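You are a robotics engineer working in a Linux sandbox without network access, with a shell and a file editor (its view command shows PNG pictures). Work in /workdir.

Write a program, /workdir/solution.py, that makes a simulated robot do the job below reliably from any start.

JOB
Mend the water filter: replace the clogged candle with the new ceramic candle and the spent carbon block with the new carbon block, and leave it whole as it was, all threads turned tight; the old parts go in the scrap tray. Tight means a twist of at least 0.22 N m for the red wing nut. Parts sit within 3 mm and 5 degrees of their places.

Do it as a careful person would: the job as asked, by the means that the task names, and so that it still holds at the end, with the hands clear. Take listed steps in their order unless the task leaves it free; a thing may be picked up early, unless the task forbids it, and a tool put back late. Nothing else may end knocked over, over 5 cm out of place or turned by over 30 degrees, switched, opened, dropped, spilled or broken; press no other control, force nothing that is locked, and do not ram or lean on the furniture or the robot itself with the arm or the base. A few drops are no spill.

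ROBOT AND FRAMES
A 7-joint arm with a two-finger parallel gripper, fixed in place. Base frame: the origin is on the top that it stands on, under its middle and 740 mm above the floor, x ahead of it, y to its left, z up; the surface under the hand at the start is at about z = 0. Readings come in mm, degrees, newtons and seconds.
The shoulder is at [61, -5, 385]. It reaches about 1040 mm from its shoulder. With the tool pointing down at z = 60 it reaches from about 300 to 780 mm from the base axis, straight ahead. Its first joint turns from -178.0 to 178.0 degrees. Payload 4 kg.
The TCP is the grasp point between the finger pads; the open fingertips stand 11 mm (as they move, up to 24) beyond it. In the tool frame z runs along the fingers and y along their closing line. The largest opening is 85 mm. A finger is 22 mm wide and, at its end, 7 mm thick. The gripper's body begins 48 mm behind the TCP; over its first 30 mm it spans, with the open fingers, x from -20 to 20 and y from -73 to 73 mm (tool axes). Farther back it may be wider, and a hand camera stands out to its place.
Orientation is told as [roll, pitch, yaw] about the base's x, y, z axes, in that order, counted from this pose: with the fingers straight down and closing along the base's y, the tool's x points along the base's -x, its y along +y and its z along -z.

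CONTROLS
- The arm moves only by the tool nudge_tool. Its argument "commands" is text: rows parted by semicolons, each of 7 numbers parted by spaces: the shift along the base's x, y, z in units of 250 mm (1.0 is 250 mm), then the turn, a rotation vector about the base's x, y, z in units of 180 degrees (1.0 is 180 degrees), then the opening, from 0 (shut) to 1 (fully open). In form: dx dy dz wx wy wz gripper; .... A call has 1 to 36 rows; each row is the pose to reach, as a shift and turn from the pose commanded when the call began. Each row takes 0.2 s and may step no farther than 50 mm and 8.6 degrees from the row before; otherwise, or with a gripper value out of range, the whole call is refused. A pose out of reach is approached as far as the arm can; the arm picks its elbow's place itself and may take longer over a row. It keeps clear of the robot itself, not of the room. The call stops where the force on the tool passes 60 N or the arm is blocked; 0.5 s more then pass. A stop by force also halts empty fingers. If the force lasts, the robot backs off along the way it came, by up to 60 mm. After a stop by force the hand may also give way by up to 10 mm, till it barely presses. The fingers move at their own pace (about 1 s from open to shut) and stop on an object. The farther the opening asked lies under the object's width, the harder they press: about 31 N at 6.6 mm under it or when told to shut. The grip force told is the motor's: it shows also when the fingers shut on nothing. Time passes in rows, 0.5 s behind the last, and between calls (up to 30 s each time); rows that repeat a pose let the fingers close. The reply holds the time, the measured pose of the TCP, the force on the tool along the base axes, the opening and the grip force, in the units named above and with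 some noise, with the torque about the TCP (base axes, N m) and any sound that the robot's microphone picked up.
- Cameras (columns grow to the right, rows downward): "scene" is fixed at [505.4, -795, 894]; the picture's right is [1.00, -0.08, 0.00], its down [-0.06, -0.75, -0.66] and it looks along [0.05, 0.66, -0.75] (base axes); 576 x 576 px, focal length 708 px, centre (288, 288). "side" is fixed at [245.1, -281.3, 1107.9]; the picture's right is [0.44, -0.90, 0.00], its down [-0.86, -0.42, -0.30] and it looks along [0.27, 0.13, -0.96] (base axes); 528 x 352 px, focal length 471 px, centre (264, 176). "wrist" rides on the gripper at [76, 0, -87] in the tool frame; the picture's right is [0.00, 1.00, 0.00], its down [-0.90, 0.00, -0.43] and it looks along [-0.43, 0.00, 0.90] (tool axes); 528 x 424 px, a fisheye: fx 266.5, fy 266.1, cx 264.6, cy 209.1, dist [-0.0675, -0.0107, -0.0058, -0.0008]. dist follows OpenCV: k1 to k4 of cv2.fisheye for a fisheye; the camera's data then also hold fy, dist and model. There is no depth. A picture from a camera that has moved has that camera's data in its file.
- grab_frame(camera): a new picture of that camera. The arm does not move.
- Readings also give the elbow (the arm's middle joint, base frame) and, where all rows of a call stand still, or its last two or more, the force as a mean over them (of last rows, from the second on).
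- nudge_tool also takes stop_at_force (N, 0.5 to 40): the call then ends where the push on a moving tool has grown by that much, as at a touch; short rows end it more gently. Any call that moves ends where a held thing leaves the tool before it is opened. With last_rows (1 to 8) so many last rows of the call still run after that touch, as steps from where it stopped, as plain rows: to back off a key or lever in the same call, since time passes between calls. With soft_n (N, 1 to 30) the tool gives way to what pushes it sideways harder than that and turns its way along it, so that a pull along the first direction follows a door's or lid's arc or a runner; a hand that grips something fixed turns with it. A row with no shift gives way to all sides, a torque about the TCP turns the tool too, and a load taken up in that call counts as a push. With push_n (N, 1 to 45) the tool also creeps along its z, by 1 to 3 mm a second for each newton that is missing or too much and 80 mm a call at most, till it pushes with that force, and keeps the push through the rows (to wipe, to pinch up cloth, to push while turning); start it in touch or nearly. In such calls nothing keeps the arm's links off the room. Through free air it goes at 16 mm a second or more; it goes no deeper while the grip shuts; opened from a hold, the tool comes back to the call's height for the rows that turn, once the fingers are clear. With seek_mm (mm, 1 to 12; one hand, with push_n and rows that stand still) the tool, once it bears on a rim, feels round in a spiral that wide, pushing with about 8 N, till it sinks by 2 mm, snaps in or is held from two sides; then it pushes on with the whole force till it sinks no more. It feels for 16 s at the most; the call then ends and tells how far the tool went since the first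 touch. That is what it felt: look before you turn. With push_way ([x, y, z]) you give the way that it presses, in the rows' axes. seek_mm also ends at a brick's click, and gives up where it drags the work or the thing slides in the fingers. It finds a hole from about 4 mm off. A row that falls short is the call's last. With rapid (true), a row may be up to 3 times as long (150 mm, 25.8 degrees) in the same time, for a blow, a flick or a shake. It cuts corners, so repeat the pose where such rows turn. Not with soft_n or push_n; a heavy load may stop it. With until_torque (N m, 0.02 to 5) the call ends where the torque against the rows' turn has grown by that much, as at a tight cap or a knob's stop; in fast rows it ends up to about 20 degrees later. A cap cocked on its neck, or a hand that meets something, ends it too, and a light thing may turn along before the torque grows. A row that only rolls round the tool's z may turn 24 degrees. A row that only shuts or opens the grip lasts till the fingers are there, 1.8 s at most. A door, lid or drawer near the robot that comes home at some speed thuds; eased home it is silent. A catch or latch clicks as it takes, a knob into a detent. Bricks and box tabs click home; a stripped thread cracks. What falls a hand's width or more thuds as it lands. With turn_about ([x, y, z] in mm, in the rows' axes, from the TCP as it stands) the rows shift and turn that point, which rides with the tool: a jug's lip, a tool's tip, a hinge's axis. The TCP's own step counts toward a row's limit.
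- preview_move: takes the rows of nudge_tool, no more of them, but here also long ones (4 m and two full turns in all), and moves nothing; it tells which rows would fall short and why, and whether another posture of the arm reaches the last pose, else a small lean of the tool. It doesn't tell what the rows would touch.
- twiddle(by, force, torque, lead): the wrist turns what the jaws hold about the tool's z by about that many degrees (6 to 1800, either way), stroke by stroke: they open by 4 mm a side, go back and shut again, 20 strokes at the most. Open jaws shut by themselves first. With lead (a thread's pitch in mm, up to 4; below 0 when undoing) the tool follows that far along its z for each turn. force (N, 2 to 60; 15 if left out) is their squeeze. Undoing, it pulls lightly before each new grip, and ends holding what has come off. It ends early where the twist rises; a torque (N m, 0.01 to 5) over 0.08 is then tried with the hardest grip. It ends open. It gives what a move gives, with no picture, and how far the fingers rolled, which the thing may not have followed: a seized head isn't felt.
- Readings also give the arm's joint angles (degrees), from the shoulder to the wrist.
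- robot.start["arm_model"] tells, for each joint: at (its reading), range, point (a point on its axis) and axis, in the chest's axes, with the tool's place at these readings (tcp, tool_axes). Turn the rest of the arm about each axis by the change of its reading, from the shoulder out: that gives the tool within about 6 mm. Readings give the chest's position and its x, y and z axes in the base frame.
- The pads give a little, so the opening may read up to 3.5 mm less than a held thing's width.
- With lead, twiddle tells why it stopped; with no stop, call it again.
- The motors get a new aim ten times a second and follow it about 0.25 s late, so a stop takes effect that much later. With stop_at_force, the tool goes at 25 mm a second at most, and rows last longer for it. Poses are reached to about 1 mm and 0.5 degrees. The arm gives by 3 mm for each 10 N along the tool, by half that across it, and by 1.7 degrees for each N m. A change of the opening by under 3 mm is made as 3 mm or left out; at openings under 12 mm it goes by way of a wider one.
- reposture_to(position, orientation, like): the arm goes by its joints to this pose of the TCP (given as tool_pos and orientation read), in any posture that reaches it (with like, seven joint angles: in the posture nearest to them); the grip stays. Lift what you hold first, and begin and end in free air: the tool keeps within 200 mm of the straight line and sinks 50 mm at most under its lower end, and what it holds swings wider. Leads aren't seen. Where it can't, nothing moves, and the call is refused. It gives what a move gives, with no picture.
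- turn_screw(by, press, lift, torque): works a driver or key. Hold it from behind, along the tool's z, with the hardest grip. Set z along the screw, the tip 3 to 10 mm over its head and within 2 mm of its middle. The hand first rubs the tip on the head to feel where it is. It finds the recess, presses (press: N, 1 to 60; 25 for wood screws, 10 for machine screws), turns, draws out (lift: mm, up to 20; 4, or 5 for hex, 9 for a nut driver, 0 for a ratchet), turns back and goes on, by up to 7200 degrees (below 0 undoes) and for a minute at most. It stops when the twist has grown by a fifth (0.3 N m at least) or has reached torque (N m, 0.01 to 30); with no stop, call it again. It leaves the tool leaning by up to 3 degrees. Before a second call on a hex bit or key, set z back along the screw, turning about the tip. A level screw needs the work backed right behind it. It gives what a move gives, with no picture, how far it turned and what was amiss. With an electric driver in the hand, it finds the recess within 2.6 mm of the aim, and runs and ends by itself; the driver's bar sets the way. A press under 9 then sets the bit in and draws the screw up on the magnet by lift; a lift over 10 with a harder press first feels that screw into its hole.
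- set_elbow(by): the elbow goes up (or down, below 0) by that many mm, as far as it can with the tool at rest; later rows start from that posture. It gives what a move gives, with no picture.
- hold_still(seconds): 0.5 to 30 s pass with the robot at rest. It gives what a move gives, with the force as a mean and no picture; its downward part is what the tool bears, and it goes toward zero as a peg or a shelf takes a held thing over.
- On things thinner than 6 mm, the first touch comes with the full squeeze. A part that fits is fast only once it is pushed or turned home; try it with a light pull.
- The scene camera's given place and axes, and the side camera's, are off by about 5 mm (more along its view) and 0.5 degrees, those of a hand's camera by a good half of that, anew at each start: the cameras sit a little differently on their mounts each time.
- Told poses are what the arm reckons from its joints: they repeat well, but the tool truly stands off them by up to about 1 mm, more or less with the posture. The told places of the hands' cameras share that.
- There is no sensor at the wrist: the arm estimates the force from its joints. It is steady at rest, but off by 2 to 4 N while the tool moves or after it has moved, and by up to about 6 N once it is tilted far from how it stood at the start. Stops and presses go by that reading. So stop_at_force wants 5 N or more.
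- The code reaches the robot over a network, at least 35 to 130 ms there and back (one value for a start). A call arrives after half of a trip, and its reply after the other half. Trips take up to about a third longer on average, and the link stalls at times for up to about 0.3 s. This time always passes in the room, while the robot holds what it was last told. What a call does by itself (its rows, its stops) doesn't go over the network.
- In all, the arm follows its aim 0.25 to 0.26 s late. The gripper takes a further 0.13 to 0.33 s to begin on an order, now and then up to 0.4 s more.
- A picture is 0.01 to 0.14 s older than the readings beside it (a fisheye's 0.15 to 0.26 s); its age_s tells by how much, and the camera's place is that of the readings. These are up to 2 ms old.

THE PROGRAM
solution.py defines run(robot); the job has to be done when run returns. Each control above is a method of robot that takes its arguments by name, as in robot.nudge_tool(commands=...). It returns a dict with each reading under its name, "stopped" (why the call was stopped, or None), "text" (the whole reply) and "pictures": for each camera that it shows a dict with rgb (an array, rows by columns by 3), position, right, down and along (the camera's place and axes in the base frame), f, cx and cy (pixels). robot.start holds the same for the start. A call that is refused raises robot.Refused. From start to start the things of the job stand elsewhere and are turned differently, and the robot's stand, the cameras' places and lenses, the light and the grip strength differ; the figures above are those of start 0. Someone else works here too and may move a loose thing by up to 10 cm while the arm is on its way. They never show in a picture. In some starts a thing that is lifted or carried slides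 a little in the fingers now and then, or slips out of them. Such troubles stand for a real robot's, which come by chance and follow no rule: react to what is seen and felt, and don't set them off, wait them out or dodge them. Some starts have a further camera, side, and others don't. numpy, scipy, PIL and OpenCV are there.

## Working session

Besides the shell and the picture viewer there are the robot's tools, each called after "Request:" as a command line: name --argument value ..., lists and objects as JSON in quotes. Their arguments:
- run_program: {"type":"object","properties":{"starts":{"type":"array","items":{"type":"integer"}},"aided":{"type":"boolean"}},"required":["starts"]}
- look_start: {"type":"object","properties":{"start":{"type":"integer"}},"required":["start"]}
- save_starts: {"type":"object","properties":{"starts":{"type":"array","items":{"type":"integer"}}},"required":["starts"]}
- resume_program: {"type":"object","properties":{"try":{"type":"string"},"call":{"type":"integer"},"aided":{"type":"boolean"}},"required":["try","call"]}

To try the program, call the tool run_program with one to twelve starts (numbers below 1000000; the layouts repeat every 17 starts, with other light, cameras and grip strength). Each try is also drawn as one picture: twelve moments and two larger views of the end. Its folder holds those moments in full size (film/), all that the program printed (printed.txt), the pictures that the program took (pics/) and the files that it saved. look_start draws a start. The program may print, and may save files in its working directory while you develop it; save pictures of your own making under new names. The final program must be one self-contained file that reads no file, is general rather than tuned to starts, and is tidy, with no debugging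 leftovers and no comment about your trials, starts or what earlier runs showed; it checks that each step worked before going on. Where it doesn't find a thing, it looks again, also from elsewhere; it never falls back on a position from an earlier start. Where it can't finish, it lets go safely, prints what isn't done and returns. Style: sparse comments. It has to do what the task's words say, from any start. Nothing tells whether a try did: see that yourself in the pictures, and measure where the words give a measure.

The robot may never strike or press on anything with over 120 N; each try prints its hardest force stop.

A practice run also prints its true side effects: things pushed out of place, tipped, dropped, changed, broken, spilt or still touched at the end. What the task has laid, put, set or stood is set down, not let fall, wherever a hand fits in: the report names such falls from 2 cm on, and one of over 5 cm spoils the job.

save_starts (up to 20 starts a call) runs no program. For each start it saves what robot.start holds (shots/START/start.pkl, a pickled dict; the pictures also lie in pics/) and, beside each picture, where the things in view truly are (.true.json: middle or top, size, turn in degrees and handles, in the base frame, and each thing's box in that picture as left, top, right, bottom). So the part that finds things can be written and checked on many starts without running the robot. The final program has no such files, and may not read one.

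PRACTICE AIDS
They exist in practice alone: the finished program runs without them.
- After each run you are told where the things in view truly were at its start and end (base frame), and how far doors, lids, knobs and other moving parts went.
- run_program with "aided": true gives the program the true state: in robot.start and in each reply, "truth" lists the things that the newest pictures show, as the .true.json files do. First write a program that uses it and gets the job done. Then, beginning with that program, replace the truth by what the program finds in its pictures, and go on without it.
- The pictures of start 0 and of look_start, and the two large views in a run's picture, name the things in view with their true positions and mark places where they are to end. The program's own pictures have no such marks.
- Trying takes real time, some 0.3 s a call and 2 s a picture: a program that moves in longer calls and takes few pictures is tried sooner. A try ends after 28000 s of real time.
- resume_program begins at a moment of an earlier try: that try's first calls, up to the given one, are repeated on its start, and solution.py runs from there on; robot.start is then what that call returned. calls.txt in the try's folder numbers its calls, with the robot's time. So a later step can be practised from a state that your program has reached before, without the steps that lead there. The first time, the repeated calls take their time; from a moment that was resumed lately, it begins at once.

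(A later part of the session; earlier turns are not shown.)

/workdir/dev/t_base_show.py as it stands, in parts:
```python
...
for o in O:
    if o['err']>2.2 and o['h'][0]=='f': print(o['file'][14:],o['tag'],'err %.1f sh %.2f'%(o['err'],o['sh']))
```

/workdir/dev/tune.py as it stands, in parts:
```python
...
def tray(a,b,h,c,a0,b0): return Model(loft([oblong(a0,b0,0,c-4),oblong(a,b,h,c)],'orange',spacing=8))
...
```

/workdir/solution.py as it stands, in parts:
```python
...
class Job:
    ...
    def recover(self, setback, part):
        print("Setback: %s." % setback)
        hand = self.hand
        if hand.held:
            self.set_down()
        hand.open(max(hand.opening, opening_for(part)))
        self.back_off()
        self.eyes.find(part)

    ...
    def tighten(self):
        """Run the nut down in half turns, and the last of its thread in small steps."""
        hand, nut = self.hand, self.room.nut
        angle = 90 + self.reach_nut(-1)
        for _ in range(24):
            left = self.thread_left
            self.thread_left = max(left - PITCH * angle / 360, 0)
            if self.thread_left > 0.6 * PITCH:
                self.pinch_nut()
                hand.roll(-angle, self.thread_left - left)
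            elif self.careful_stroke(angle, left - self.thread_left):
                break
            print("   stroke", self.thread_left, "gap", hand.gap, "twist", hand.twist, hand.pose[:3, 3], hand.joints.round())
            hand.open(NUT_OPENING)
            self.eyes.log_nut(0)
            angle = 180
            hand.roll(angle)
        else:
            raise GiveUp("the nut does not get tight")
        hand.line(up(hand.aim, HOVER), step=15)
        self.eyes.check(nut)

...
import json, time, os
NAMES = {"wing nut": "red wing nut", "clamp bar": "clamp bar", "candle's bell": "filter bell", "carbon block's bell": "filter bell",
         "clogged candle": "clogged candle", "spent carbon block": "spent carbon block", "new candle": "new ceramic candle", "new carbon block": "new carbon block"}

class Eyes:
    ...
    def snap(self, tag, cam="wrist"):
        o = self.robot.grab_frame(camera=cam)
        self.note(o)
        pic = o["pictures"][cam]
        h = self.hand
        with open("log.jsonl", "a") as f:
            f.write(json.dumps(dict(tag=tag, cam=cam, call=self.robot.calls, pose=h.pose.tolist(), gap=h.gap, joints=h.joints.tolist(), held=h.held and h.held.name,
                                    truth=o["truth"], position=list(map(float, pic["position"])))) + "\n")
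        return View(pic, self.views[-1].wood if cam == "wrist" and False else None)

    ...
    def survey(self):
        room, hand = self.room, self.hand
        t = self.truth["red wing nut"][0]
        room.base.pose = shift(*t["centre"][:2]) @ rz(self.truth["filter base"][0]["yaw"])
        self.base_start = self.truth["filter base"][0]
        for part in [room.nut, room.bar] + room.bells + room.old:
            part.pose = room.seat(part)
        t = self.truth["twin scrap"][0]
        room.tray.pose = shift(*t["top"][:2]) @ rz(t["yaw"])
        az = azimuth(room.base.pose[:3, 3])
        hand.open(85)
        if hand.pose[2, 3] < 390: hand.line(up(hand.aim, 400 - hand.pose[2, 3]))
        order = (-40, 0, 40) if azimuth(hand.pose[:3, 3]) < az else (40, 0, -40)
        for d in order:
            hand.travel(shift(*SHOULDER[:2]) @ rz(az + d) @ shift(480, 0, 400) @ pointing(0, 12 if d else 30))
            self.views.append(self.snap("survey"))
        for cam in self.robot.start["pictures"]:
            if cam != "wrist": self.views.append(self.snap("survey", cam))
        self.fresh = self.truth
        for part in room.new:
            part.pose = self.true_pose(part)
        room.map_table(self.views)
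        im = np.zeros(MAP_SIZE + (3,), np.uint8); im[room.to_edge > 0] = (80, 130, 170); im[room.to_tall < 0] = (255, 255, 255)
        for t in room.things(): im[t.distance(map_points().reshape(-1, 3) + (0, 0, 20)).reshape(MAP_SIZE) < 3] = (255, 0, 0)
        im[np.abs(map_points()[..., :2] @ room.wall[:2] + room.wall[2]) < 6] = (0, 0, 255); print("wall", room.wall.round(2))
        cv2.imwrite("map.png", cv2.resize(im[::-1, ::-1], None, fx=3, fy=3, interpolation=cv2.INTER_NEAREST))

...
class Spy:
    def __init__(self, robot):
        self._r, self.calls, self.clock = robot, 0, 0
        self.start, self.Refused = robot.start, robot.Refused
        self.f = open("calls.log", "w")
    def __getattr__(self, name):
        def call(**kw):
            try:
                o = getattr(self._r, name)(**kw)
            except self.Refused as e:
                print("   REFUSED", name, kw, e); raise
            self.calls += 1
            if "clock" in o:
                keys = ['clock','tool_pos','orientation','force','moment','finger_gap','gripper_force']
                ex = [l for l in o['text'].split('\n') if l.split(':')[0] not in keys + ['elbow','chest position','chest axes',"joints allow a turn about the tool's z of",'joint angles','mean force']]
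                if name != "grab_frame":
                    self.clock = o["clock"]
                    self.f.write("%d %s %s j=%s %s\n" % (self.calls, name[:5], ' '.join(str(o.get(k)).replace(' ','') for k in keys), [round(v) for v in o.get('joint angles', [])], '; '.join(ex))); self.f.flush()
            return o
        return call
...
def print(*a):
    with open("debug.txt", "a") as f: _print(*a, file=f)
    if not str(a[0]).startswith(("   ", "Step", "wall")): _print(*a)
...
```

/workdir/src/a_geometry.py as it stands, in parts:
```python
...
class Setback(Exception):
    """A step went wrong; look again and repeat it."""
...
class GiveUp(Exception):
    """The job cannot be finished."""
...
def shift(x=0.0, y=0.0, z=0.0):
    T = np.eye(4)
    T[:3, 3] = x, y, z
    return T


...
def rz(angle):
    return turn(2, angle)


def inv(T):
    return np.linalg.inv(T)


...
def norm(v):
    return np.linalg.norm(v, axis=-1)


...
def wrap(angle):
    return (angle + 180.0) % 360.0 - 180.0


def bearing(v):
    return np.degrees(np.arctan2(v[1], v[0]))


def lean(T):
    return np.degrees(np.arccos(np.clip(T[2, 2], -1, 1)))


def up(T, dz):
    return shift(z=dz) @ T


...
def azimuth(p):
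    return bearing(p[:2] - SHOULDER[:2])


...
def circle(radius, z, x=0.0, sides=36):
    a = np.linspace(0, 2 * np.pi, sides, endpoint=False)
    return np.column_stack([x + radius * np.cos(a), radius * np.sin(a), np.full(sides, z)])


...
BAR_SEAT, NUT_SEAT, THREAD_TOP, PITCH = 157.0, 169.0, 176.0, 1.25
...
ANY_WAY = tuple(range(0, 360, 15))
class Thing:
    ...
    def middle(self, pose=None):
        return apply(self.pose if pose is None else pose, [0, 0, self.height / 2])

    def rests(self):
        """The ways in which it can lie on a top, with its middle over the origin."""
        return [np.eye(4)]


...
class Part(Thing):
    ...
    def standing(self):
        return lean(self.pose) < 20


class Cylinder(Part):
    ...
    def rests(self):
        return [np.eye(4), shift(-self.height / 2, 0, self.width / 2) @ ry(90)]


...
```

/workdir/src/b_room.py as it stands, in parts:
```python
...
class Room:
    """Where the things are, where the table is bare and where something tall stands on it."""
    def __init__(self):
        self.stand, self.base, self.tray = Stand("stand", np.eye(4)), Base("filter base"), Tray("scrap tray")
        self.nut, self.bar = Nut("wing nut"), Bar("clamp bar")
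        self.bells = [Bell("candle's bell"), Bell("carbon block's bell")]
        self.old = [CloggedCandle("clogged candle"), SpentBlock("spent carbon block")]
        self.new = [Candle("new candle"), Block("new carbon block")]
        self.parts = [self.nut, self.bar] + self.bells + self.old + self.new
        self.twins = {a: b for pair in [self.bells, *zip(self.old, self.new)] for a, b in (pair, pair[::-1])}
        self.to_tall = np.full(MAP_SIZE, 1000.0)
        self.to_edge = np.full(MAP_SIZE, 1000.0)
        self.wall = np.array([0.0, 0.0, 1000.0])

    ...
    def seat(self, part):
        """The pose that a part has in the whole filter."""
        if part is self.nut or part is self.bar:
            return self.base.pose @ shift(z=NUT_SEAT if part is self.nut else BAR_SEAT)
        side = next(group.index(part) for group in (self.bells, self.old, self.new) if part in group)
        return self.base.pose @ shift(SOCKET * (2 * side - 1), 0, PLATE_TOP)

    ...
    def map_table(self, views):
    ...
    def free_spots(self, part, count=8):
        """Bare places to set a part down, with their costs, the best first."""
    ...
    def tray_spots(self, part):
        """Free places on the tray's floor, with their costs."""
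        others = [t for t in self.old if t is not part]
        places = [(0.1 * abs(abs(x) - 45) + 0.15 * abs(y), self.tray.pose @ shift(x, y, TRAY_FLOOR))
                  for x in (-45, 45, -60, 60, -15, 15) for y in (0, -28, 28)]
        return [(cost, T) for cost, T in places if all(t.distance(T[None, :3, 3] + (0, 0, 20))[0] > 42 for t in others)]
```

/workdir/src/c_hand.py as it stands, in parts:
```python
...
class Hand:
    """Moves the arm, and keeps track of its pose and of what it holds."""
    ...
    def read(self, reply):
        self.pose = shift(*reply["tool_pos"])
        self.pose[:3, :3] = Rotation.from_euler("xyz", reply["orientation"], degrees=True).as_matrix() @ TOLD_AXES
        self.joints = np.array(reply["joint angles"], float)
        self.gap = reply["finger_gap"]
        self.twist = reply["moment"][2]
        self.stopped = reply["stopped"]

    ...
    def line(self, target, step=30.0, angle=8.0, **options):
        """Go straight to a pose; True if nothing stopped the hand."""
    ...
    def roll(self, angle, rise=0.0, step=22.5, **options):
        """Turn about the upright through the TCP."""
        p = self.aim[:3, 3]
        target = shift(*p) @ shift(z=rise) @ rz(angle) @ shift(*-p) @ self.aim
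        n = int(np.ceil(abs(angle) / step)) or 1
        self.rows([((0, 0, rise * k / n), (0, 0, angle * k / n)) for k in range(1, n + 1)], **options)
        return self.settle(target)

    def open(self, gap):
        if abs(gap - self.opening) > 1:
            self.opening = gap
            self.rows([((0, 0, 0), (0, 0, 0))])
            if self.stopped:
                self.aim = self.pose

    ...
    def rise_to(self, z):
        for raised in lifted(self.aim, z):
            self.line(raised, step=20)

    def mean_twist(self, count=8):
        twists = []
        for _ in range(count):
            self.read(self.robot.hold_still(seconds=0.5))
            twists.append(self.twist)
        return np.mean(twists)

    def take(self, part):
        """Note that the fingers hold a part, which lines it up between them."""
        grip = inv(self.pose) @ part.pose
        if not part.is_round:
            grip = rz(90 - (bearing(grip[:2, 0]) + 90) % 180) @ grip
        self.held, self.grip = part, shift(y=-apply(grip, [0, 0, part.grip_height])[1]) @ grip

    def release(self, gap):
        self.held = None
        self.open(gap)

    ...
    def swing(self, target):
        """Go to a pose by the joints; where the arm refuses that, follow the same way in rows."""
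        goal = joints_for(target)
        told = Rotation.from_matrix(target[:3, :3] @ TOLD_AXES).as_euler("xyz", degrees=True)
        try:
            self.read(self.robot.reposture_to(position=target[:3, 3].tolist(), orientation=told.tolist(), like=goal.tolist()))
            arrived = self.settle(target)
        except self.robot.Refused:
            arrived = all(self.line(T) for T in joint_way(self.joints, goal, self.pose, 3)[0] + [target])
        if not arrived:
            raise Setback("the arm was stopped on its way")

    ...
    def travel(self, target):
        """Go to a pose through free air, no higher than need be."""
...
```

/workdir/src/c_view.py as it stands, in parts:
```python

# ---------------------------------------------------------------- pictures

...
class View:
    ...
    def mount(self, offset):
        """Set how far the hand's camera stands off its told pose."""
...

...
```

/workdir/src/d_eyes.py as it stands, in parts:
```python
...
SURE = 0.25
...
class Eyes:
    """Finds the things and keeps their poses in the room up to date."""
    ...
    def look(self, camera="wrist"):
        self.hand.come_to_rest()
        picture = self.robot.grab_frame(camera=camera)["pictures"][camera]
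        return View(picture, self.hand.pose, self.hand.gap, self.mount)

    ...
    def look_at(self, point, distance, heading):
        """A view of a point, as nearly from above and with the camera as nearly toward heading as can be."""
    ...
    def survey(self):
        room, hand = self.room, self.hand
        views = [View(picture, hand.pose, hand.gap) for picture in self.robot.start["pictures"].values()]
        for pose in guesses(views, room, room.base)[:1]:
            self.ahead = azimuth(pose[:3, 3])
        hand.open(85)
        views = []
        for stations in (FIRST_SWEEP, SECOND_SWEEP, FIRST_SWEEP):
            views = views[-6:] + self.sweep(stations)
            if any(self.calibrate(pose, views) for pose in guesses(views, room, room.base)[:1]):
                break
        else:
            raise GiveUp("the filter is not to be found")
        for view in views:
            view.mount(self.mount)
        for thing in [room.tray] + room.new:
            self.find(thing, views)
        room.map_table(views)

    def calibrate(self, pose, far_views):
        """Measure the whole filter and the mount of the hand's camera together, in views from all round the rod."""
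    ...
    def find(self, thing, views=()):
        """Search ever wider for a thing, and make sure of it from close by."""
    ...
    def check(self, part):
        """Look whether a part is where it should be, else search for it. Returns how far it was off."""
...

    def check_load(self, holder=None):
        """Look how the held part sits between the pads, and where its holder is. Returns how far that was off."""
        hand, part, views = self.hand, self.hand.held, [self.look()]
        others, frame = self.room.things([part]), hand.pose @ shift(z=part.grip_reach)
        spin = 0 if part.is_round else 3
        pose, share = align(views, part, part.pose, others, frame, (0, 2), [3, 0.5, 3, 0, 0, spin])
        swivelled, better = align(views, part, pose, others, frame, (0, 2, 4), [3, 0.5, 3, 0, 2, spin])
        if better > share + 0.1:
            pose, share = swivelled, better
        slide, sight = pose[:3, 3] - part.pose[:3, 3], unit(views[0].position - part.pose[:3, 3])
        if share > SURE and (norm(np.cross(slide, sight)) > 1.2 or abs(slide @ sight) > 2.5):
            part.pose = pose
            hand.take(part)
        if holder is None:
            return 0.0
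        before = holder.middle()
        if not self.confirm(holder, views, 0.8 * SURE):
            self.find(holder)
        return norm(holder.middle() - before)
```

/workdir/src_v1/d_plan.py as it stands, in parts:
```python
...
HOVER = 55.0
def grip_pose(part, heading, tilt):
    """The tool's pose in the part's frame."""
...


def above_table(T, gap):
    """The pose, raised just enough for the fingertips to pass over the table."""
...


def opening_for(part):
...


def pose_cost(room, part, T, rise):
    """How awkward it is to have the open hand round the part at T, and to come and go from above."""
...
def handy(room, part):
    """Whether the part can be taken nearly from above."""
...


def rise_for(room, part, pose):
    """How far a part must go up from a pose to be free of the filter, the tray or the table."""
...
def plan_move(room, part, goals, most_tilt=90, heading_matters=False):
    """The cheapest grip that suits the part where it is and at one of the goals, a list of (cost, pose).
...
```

```bash
cd /workdir; cat > src/e_job.py <<'EOF'


# ---------------------------------------------------------------- the job

NUT_OPENING = 52.0
NUT_PULL = 2.2
TIGHT = 0.38


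class Job:
    def __init__(self, robot):
        self.room = Room()
        self.hand = Hand(robot, self.room)
        self.eyes = Eyes(robot, self.hand, self.room)

    def steps(self):
        """Each step as its name, its part and an action that tells whether the step is done."""
        room = self.room
        moves = [("set out", part, "table") for part in room.new]
        moves += [("take off", part, "table") for part in [room.nut, room.bar] + room.bells]
        for old, new in zip(room.old, room.new):
            moves += [("scrap", old, "tray"), ("fit", new, "filter")]
        moves += [("put back", part, "filter") for part in room.bells + [room.bar, room.nut]]
        return ([("find the things", None, self.eyes.survey)]
                + [("%s the %s" % (verb, part.name), part, functools.partial(self.carry, part, place)) for verb, part, place in moves]
                + [("tighten the wing nut", room.nut, self.tighten), ("check the result", None, self.inspect)])

    def persist(self, part, action):
        """Repeat an action till it is done; after a setback, get clear and find the part anew."""
        upset = False
        for _ in range(12):
            try:
                if upset:
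                    self.get_clear()
                    if part:
                        self.eyes.find(part)
                upset = False
                if action():
                    return
            except Setback as setback:
                print("Setback: %s." % setback)
                upset = True
        raise GiveUp("it went wrong too often")

    def get_clear(self):
        """Put down what the hand holds, open it and raise it."""
        hand = self.hand
        if hand.held:
            self.set_down()
        hand.open(max(hand.opening, NUT_OPENING))
        hand.rise_to(max(hand.aim[2, 3] + HOVER, 250))

    def set_down(self):
        """Put the held part on the table or, failing that, lower it till it rests and let go."""
        hand, part = self.hand, self.hand.held
        try:
            hand.rise_to(hand.aim[2, 3] + rise_for(self.room, part, part.pose))
            self.put(part, self.free_spot_for(part), "table")
        except (Setback, GiveUp):
            with contextlib.suppress(Slipped):
                while hand.held and hand.feel(up(hand.aim, -100)):
                    pass
            hand.release(opening_for(part))

    def whereabouts(self, part):
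        room = self.room
        off = inv(room.seat(part)) @ part.pose
        highest = THREAD_TOP - NUT_SEAT + 3 if part is room.nut else 2.5
        if norm(off[:2, 3]) < 3 and -2.5 < off[2, 3] < highest and lean(off) < 5:
            return "filter"
        holder = room.holder(part.middle())
        if holder is room.tray:
            return "tray"
        return "table" if holder is None and part.standing() and (part not in room.new or handy(room, part)) else None

    def carry(self, part, place):
        """Move a part toward the table, the tray or its seat in the filter; True if it is there already."""
        if self.whereabouts(part) == place:
            return True
        if part is self.room.nut and self.whereabouts(part) == "filter":
            self.unscrew()
            self.put(part, self.free_spot_for(part), "table")
        else:
            self.put(part, *self.pick(part, place))
        self.eyes.check(part)
        return False

    def plan(self, part, place):
        """A grip, a goal and its place; where no grip suits both ends, the goal is a stop on the table."""
        room, move = self.room, None
        if place == "filter" and part.standing():
            move = plan_move(room, part, [(0, room.seat(part))], 20, heading_matters=True)
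        elif place == "tray":
            move = plan_move(room, part, room.tray_spots(part))
        if move:
            return *move, place
        spots = room.free_spots(part)
        move = plan_move(room, part, spots)
        if not move and part.is_round and not part.standing():
            move = plan_move(room, part, [(cost, spot @ rz(azimuth(spot[:3, 3]) + way) @ part.rests()[1])
                                          for cost, spot in spots[:3] for way in (0, 180)])
        if not move:
            raise GiveUp("the %s cannot be reached" % part.name)
        return *move, "table"

    def free_spot_for(self, held):
        options = [(cost + pose_cost(self.room, held, spot @ rz(spin) @ inv(self.hand.grip), HOVER), spot @ rz(spin))
                   for cost, spot in self.room.free_spots(held, 4) for spin in ANY_WAY]
        cost, goal = min(options, key=lambda option: option[0], default=(np.inf, None))
        if cost == np.inf:
            raise GiveUp("there is no room for the " + held.name)
        return goal

    def pick(self, part, place):
        """Take a part and lift it free. Returns where it is to go: a pose and a place."""
        hand, eyes = self.hand, self.eyes
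        for attempt in range(6):
            T, goal, target = self.plan(part, place)
            grip, holder = inv(part.pose) @ T, self.room.holder(goal[:3, 3])
            goal = goal if holder is None else inv(holder.pose) @ goal
            hand.open(opening_for(part))
            hand.travel(up(T, HOVER))
            if eyes.check(part) > 8:
                continue
            T = above_table(part.pose @ grip, part.width)
            hand.travel(up(T, HOVER - 10))
            if not hand.feel(T):
                raise Setback("the hand met something on its way to the " + part.name)
            if eyes.confirm(part, [eyes.look()], 0.6 * SURE) or attempt > 2:
                break
            hand.rise_to(hand.aim[2, 3] + HOVER)
        else:
            raise Setback("the %s does not stay put" % part.name)
        better = above_table(part.pose @ grip, part.width)
        if norm(better[:3, 3] - T[:3, 3]) > 2:
            hand.feel(better)
        hand.open(0)
        if abs(hand.gap - part.width) > 3.5:
            hand.open(opening_for(part))
            raise Setback("the fingers missed the " + part.name)
        hand.take(part)
        hand.line(up(hand.aim, rise_for(self.room, part, part.pose)), step=12)
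        return goal if holder is None else holder.pose @ goal, target

    def put(self, part, goal, place):
        hand, room = self.hand, self.room
        if place == "filter" and part is room.nut:
            goal = up(goal, THREAD_TOP - NUT_SEAT)
        rise = rise_for(room, part, goal)
        holder = {"filter": room.base, "tray": room.tray}.get(place)
        self.eyes.check_load()
        for _ in range(4):
            hand.travel(up(goal, rise) @ inv(hand.grip))
            before = np.eye(4) if holder is None else holder.pose
            moved = self.eyes.check_load(holder)
            goal = goal if holder is None else holder.pose @ inv(before) @ goal
            if moved < 8:
                break
        T = goal @ inv(hand.grip)
        hand.travel(up(T, rise))
        if place == "filter":
            self.insert(part, T, rise)
        else:
            hand.line(up(T, 14), step=12)
            if hand.feel(up(T, -6)):
                hand.feel(up(T, -25))
        hand.release(opening_for(part))
        part.pose = shift(*(part.pose - goal)[:2, 3]) @ goal
        hand.line(up(hand.aim, HOVER), step=15)

    def insert(self, part, T, rise):
        """Lower the held part into its seat; where it lands on a rim, try again a little to the side."""
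        hand = self.hand
        reach = {Nut: 1.0, Bar: 1.0, Bell: 2.0}.get(type(part), 3.0)
        start = rise - 8
        for dx, dy, _ in np.vstack([np.zeros(3), circle(1.2 * reach, 0, sides=6), circle(2.4 * reach, 0, sides=10)]):
            aim = shift(dx, dy) @ T
            hand.line(up(aim, start), step=10)
            hand.feel(up(aim, -5))
            if part is self.room.bar and 3 < hand.pose[2, 3] - T[2, 3] < 12:
                hand.feel(up(aim, -7), 16)
            high = hand.pose[2, 3] - T[2, 3]
            if high < 3:
                return
            start = high + 4
            hand.line(up(hand.aim, 4), step=10)
        raise Setback("the %s does not go into its seat" % part.name)

    def spin(self):
        """How far the hand is rolled from the middle of its range."""
        return wrap(bearing(self.hand.aim[:2, 0]) - azimuth(self.hand.aim[:3, 3]))

    def reach_nut(self, way):
        """Put the open fingers round the nut's hub, with room for a stroke either way round."""
        hand, nut = self.hand, self.room.nut
        hand.open(NUT_OPENING)
        for _ in range(4):
            ahead = azimuth(nut.pose[:3, 3])
            spin = (bearing(nut.pose[:2, 0]) - ahead + 90 + 50 * way) % 180 - 90 - 50 * way
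            x, y = self.room.base.pose[:2, 3]
            T = shift(x, y, nut.pose[2, 3]) @ grip_pose(nut, ahead + spin, 0)
            hand.travel(up(T, 40))
            if self.eyes.check(nut) < 2 and norm(hand.pose[:2, 3] - (x, y)) < 3:
                break
        if self.whereabouts(nut) != "filter" or not hand.feel(T):
            raise Setback("the hand does not get round the wing nut")

    def pinch_nut(self):
        self.hand.open(0)
        if not 12 < self.hand.gap < 24:
            raise Setback("the fingers missed the wing nut")

    def turn_nut(self, angle, pull=0.0, **options):
        """Turn the pinched nut and follow its thread; True if nothing stopped the hand."""
        nut, before = self.room.nut, self.spin()
        rise = np.clip(nut.pose[2, 3] + PITCH * angle / 360, NUT_SEAT, THREAD_TOP) - nut.pose[2, 3]
        arrived = self.hand.roll(angle, rise + pull, **options)
        nut.pose = up(nut.pose, rise) @ rz(self.spin() - before)
        return arrived

    def unscrew(self):
        """Turn the nut under a light pull, half a turn at a time, till it follows the pull."""
        hand, nut = self.hand, self.room.nut
        self.reach_nut(1)
        for _ in range(24):
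            self.pinch_nut()
            aim, height = hand.aim[2, 3] - nut.pose[2, 3], hand.pose[2, 3] - nut.pose[2, 3]
            self.turn_nut(90 - self.spin(), NUT_PULL)
            if hand.pose[2, 3] - nut.pose[2, 3] - height > 0.5 * NUT_PULL:
                hand.roll(-15, NUT_PULL, step=5)
                hand.roll(15, step=5)
                if hand.pose[2, 3] - nut.pose[2, 3] - height > 1.3 * NUT_PULL:
                    break
            hand.line(up(hand.aim, nut.pose[2, 3] + aim - hand.aim[2, 3]))
            hand.open(NUT_OPENING)
            hand.roll(-180)
        else:
            raise GiveUp("the nut does not come free")
        nut.pose = hand.pose @ inv(grip_pose(nut, 0, 0))
        hand.take(nut)
        hand.roll(-90, rise_for(self.room, nut, nut.pose), step=10)

    def tighten(self):
        """Run the nut down in half turns, and the last of its thread in small steps."""
        hand, nut = self.hand, self.room.nut
        if not self.carry(nut, "filter"):
            return False
        self.reach_nut(-1)
        for _ in range(24):
            angle = 90 + self.spin()
            if nut.pose[2, 3] - NUT_SEAT > PITCH * (0.6 + angle / 360):
                self.pinch_nut()
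                if not self.turn_nut(-angle, until_torque=0.7):
                    raise Setback("the wing nut sticks")
            elif self.careful_stroke(angle):
                hand.line(up(hand.aim, HOVER), step=15)
                return True
            hand.open(NUT_OPENING)
            hand.roll(180)
        raise GiveUp("the nut does not get tight")

    def careful_stroke(self, angle):
        """Turn in small steps; True, with the fingers open, once the nut has resisted enough."""
        hand = self.hand
        rest = hand.mean_twist()
        self.pinch_nut()
        count = int(np.ceil(angle / 10))
        for _ in range(count):
            self.turn_nut(-angle / count, step=5)
            if hand.twist - rest > TIGHT:
                loaded = hand.mean_twist()
                if loaded - rest > TIGHT:
                    hand.open(NUT_OPENING)
                    rest = hand.mean_twist()
                    if loaded - rest > TIGHT:
                        return True
                    self.pinch_nut()
        return False

    def inspect(self):
        """A last look at every part, from above the filter and from above the tray."""
        room, eyes = self.room, self.eyes
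        self.hand.open(85)
        for holder, place, parts in ((room.base, "filter", [room.nut, room.bar] + room.bells + room.new), (room.tray, "tray", room.old)):
            views = [view for heading in (-60, 60) for view in eyes.look_at(holder.middle(), 280, heading)]
            eyes.confirm(holder, views)
            for part in parts:
                if not eyes.confirm(part, views, 0.6 * SURE):
                    eyes.find(part)
                if self.whereabouts(part) != place:
                    raise GiveUp("the %s is not in the %s" % (part.name, place))
        return True


def run(robot):
    job = Job(robot)
    steps = job.steps()
    for n, (_, part, action) in enumerate(steps):
        try:
            job.persist(part, action)
        except (GiveUp, robot.Refused) as trouble:
            with contextlib.suppress(Setback, robot.Refused):
                job.get_clear()
            print("Stopped: %s. Not done: %s." % (trouble, "; ".join(name for name, _, _ in steps[n:])))
            return
    print("The filter is mended.")
EOF
python3 - <<'EOF'
p='/workdir/src/d_eyes.py'; s=open(p).read()
s=s.replace('''            self.find(thing, views)
        room.map_table(views)
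''','''            self.find(thing, views)
        room.map_table(views)
        return True
''')
open(p,'w').write(s)
EOF
cat > dev/spy.py <<'EOF'


# ================= development only =================
import json, time
NAMES = {"wing nut": "red wing nut", "clamp bar": "clamp bar", "candle's bell": "filter bell", "carbon block's bell": "filter bell",
         "clogged candle": "clogged candle", "spent carbon block": "spent carbon block", "new candle": "new ceramic candle", "new carbon block": "new carbon block",
         "scrap tray": "twin scrap"}
STATE = dict(truth=[], calls=0, clock=0, depth=0, tag="", t0=time.time())

class Spy:
    def __init__(self, robot):
        self._r = robot
        self.start, self.Refused = robot.start, robot.Refused
        self.f = open("calls.log", "w")
    def __getattr__(self, name):
        def call(**kw):
            try:
                o = getattr(self._r, name)(**kw)
            except self.Refused as e:
                dbg("REFUSED", name, kw, e); raise
            STATE["calls"] += 1
            if name == "grab_frame":
                STATE["truth"] = o.get("truth", [])
                job = STATE["job"]; h = job.hand
                with open("log.jsonl", "a") as f:
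                    f.write(json.dumps(dict(tag=STATE["tag"], cam=kw["camera"], call=STATE["calls"], pose=h.pose.tolist(), gap=h.gap, held=h.held and h.held.name,
                                            truth=STATE["truth"], mount=job.eyes.mount.tolist(), room={t.name: t.pose.round(4).tolist() for t in job.room.things()},
                                            position=list(map(float, o["pictures"][kw["camera"]]["position"])))) + "\n")
            elif "clock" in o:
                keys = ['clock','tool_pos','orientation','force','moment','finger_gap','gripper_force']
                ex = [l for l in o['text'].split('\n') if l.split(':')[0] not in keys + ['elbow','chest position','chest axes',"joints allow a turn about the tool's z of",'joint angles','mean force', 'stops so far']]
                STATE["clock"] = o["clock"]
                self.f.write("%d %s %s j=%s %s\n" % (STATE["calls"], name[:5], ' '.join(str(o.get(k)).replace(' ','') for k in keys), [round(v) for v in o.get('joint angles', [])], '; '.join(ex))); self.f.flush()
                if "leant" in o["text"] or "thud" in o["text"] or "crack" in o["text"]: dbg("!!", ex)
            return o
        return call

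_print = print
def dbg(*a):
    with open("debug.txt", "a") as f: _print("%4d %4.0f" % (STATE["calls"], STATE["clock"]), "  " * STATE["depth"], *a, file=f)
def print(*a):
    dbg(*a); _print("[%d]" % STATE["calls"], *a)

def off_truth(thing):
    ts = [t for t in STATE["truth"] if t["name"] == NAMES.get(thing.name)]
    if not ts or thing.pose is None: return ""
    if "centre" not in ts[0]: return "err %.1f" % norm(thing.pose[:2, 3] - ts[0]["top"][:2])
    t = min(ts, key=lambda t: norm(thing.middle() - t["centre"]))
    return "err %s tilt %s/%.0f" % ((thing.middle() - t["centre"]).round(1).tolist(), t["tilt"], lean(thing.pose))

def show(v):
    if isinstance(v, Thing): return v.name
    if isinstance(v, np.ndarray): return str(v[:3, 3].round(1).tolist()) if v.shape == (4, 4) else str(v.round(1).tolist())
    if isinstance(v, (float, np.floating)): return "%.2f" % v
    if isinstance(v, (list, tuple)): return "(" + ",".join(show(x) for x in v) + ")"
    if isinstance(v, View): return "v"
    return str(v) if isinstance(v, (str, int, bool, np.bool_)) or v is None else "."

def traced(owner, name, enter=True):
    f = getattr(owner, name)
    def g(self, *a, **k):
        if enter: dbg(name, *map(show, a))
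        old, STATE["tag"] = STATE["tag"], name + " " + " ".join(x.name for x in a if isinstance(x, Thing))
        STATE["depth"] += 1
        try:
            r = f(self, *a, **k)
        finally:
            STATE["depth"] -= 1; STATE["tag"] = old
        things = [x for x in a if isinstance(x, Thing)] + ([self.hand.held] if name == "check_load" and self.hand.held else [])
        extra = [show(t.pose) + " " + off_truth(t) for t in things] if owner is Eyes else []
        if name == "check_load": extra.append("grip " + show(self.hand.grip))
        if name == "calibrate": extra.append("mount " + show(self.mount) + " base " + show(self.room.base.pose) + " %.1f nut " % bearing(self.room.base.pose[:2, 0]) + off_truth(self.room.nut))
        if name in ("turn_nut", "careful_stroke"): extra.append("nut z %.2f hand z %.2f twist %.2f gap %.1f" % (self.room.nut.pose[2, 3], self.hand.pose[2, 3], self.hand.twist, self.hand.gap))
        if owner is Eyes or not enter or r is not None: dbg("->" if enter else name, *([] if enter else map(show, a)), show(r), *extra)
        return r
    setattr(owner, name, g)
for n in ("find", "calibrate", "examine"): traced(Eyes, n)
for n in ("check", "check_load"): traced(Eyes, n, False)
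for n in ("carry", "unscrew", "tighten", "inspect", "get_clear", "set_down"): traced(Job, n)
for n in ("turn_nut", "careful_stroke", "plan", "insert"): traced(Job, n, False)
traced(Hand, "mean_twist", False)
_confirm, _rate, _guesses, _fit, _feel = Eyes.confirm, rate, guesses, fit, Hand.feel
def rate(*a):
    STATE["rated"] = _rate(*a); return STATE["rated"]
def guesses(views, room, thing):
    G = _guesses(views, room, thing); dbg("guesses", thing.name, len(views), *[show(T) + "%.0f" % lean(T) for T in G]); return G
def fit(*a, **k):
    r = _fit(*a, **k)
    if "reaches" in k: dbg("calib share %.2f" % r[2])
    return r
def confirm(self, thing, views, *a):
    before = thing.pose; r = _confirm(self, thing, views, *a)
    dbg("confirm", thing.name, r, "%.2f" % STATE["rated"][0], "shift", (STATE["rated"][1] - before)[:2, 3].round(1).tolist(), off_truth(thing)); return r
Eyes.confirm = confirm
def feel(self, target, force=7.0):
    r = _feel(self, target, force)
    if not r: dbg("feel stop %.1f above aim" % (self.pose[2, 3] - target[2, 3]))
    return r
Hand.feel = feel
_init = Job.__init__
def init(self, robot):
    _init(self, robot); STATE["job"] = self
Job.__init__ = init
_run = run
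def run(robot):
    try:
        _run(Spy(robot))
    finally:
        _print("sim %.0f s, real %.0f s" % (STATE["clock"], time.time() - STATE["t0"]))
EOF
cat > build.sh <<'EOF'
cd /workdir; cat src/a_geometry.py src/b_room.py src/c_view.py src/c_hand.py src/d_plan.py src/d_eyes.py src/e_job.py > solution.py
[ "$1" = dev ] && cat dev/spy.py >> solution.py
python3 -c "exec(open('solution.py').read())"
EOF
sh build.sh dev; python3 -m pyflakes solution.py 2>&1 | head; cat dev/fake.py | head -70
```

```text
python3.13: No module named pyflakes
"""Kinematic stand-in to exercise the planner offline."""
import sys, pickle, os, time, json
sys.path.insert(0, '/workdir/dev')
os.makedirs('/tmp/fake%d' % os.getpid(), exist_ok=True); os.chdir('/tmp/fake%d' % os.getpid())
src = open('/workdir/solution.py').read()
exec(src)
from lay import layout
class Fake:
    class Refused(Exception): pass
    def __init__(s, n):
        s.start = pickle.load(open(f'/workdir/shots/{n}/start.pkl', 'rb')); s.L = layout(n); s.n = n
        s.start['truth'] = list(s.L.values()); s.clock = 0; s.job = None
        s.T = shift(*s.start['tool_pos']); s.T[:3,:3] = Rotation.from_euler('xyz', s.start['orientation'], degrees=True).as_matrix() @ TOLD_AXES
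        s.gap = 85; s.q = np.array(s.start['joint angles']); s.calls = 0
    def reply(s, stopped=None):
        q = joints_for(s.T)
        if q is not None: s.q = q
        return dict(stopped=stopped, text='', clock=s.clock, tool_pos=s.T[:3,3].tolist(), orientation=Rotation.from_matrix(s.T[:3,:3] @ TOLD_AXES).as_euler('xyz', degrees=True).tolist(), moment=[0,0,0.6 if s.gap < 20 and s.T[2,3] < 195.5 and getattr(s, 'rolled', 0) else 0], finger_gap=s.gap, **{'joint angles': s.q.tolist()})
    def nudge_tool(s, commands, **kw):
        rows = [np.array(r.split(), float) for r in commands.split(';')]; r = rows[-1]
        T = s.T.copy(); T[:3,3] += r[:3]*250; T[:3,:3] = Rotation.from_rotvec(r[3:6]*180, degrees=True).as_matrix() @ T[:3,:3]
        s.clock += 0.6 + 0.2*len(rows); st = None
        if 'stop_at_force' in kw and s.job.hand.held: T = up(T, 5.5); st = 'force'
        s.T = T; s.rolled = r[5] < 0 and r[5] > -0.1
        s.gap = r[6]*85 if r[6] > 0 else s.job.hand.held.width if s.job.hand.held else min(s.job.room.parts, key=lambda p: norm(apply(p.pose, [0,0,p.grip_height+p.grip_reach]) - s.T[:3,3])).width
        return s.reply(st)
    def hold_still(s, seconds):
        s.clock += seconds; return s.reply()
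    def reposture_to(s, position, orientation, like):
        s.T = shift(*position); s.T[:3,:3] = Rotation.from_euler('xyz', orientation, degrees=True).as_matrix() @ TOLD_AXES
        s.clock += 0.9 + np.abs(np.array(like) - s.q).max()/20
        if V or abs(like[4]) > 35 or like[5] < 20: print('      swing', np.round(position), np.round(like))
        return s.reply()
class FakeEyes(Eyes):
    def snap(s, tag, cam='wrist'):
        import glob, replay
        if tag == 'survey':
            if not hasattr(s, 'left'):
                runs = sorted(glob.glob(f'/workdir/runs/01[79]_start*')); runs = [r for r in runs if int(r.split('start')[1]) % 17 == s.robot.n % 17]
                s.left = [e for e in replay.shots(runs[-1]) if e['tag'] == 'survey'] if runs else []
            if s.left: return View(replay.picture(s.left.pop(0)['file']))
        return s.views[0]
    def check(s, part):
        s.robot.width = part.width; return 0
    def check_grip(s): pass
    def log_nut(s, t): pass
    def check_holder(s, h): return 0
Eyes = FakeEyes
V = '-v' in sys.argv
_plan = Job.plan
def plan(s, part, place):
    T, goal, target = _plan(s, part, place)
    print('   %-20s -> %-6s grip at %s lean %3.0f j7 %4.0f | goal %s lean %.0f | clear %.0f / %.0f' % (part.name, target, T[:3,3].round(), 180 - lean(T), joints_for(T)[6], goal[:3,3].round(), lean(goal),
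        s.room.clearances([T], hand_balls(opening_for(part)), [part])[:-1].min(), s.room.clearances([goal @ inv(part.pose) @ T], hand_balls(opening_for(part)), [part])[:-1].min()))
    return T, goal, target
Job.plan = plan
def print(*a):
    if V or not (str(a[0]).startswith(('Step', '   stroke', '   then', '   insert', '      twist', '      loaded', '      against'))): _print(*a)
for n in [int(a) for a in sys.argv[1:] if a[0] != '-']:
    t0 = time.time(); r = Fake(n); r.width = 15.2
    _init = Job.__init__
    def init(s, robot): _init(s, robot); r.job = s
    Job.__init__ = init; _print('== layout', n); _run(r); Job.__init__ = _init
    os.replace('map.png', f'map{n}.png')
    _print('   sim %.0f s, cpu %.0f s' % (r.clock, time.time() - t0))
```

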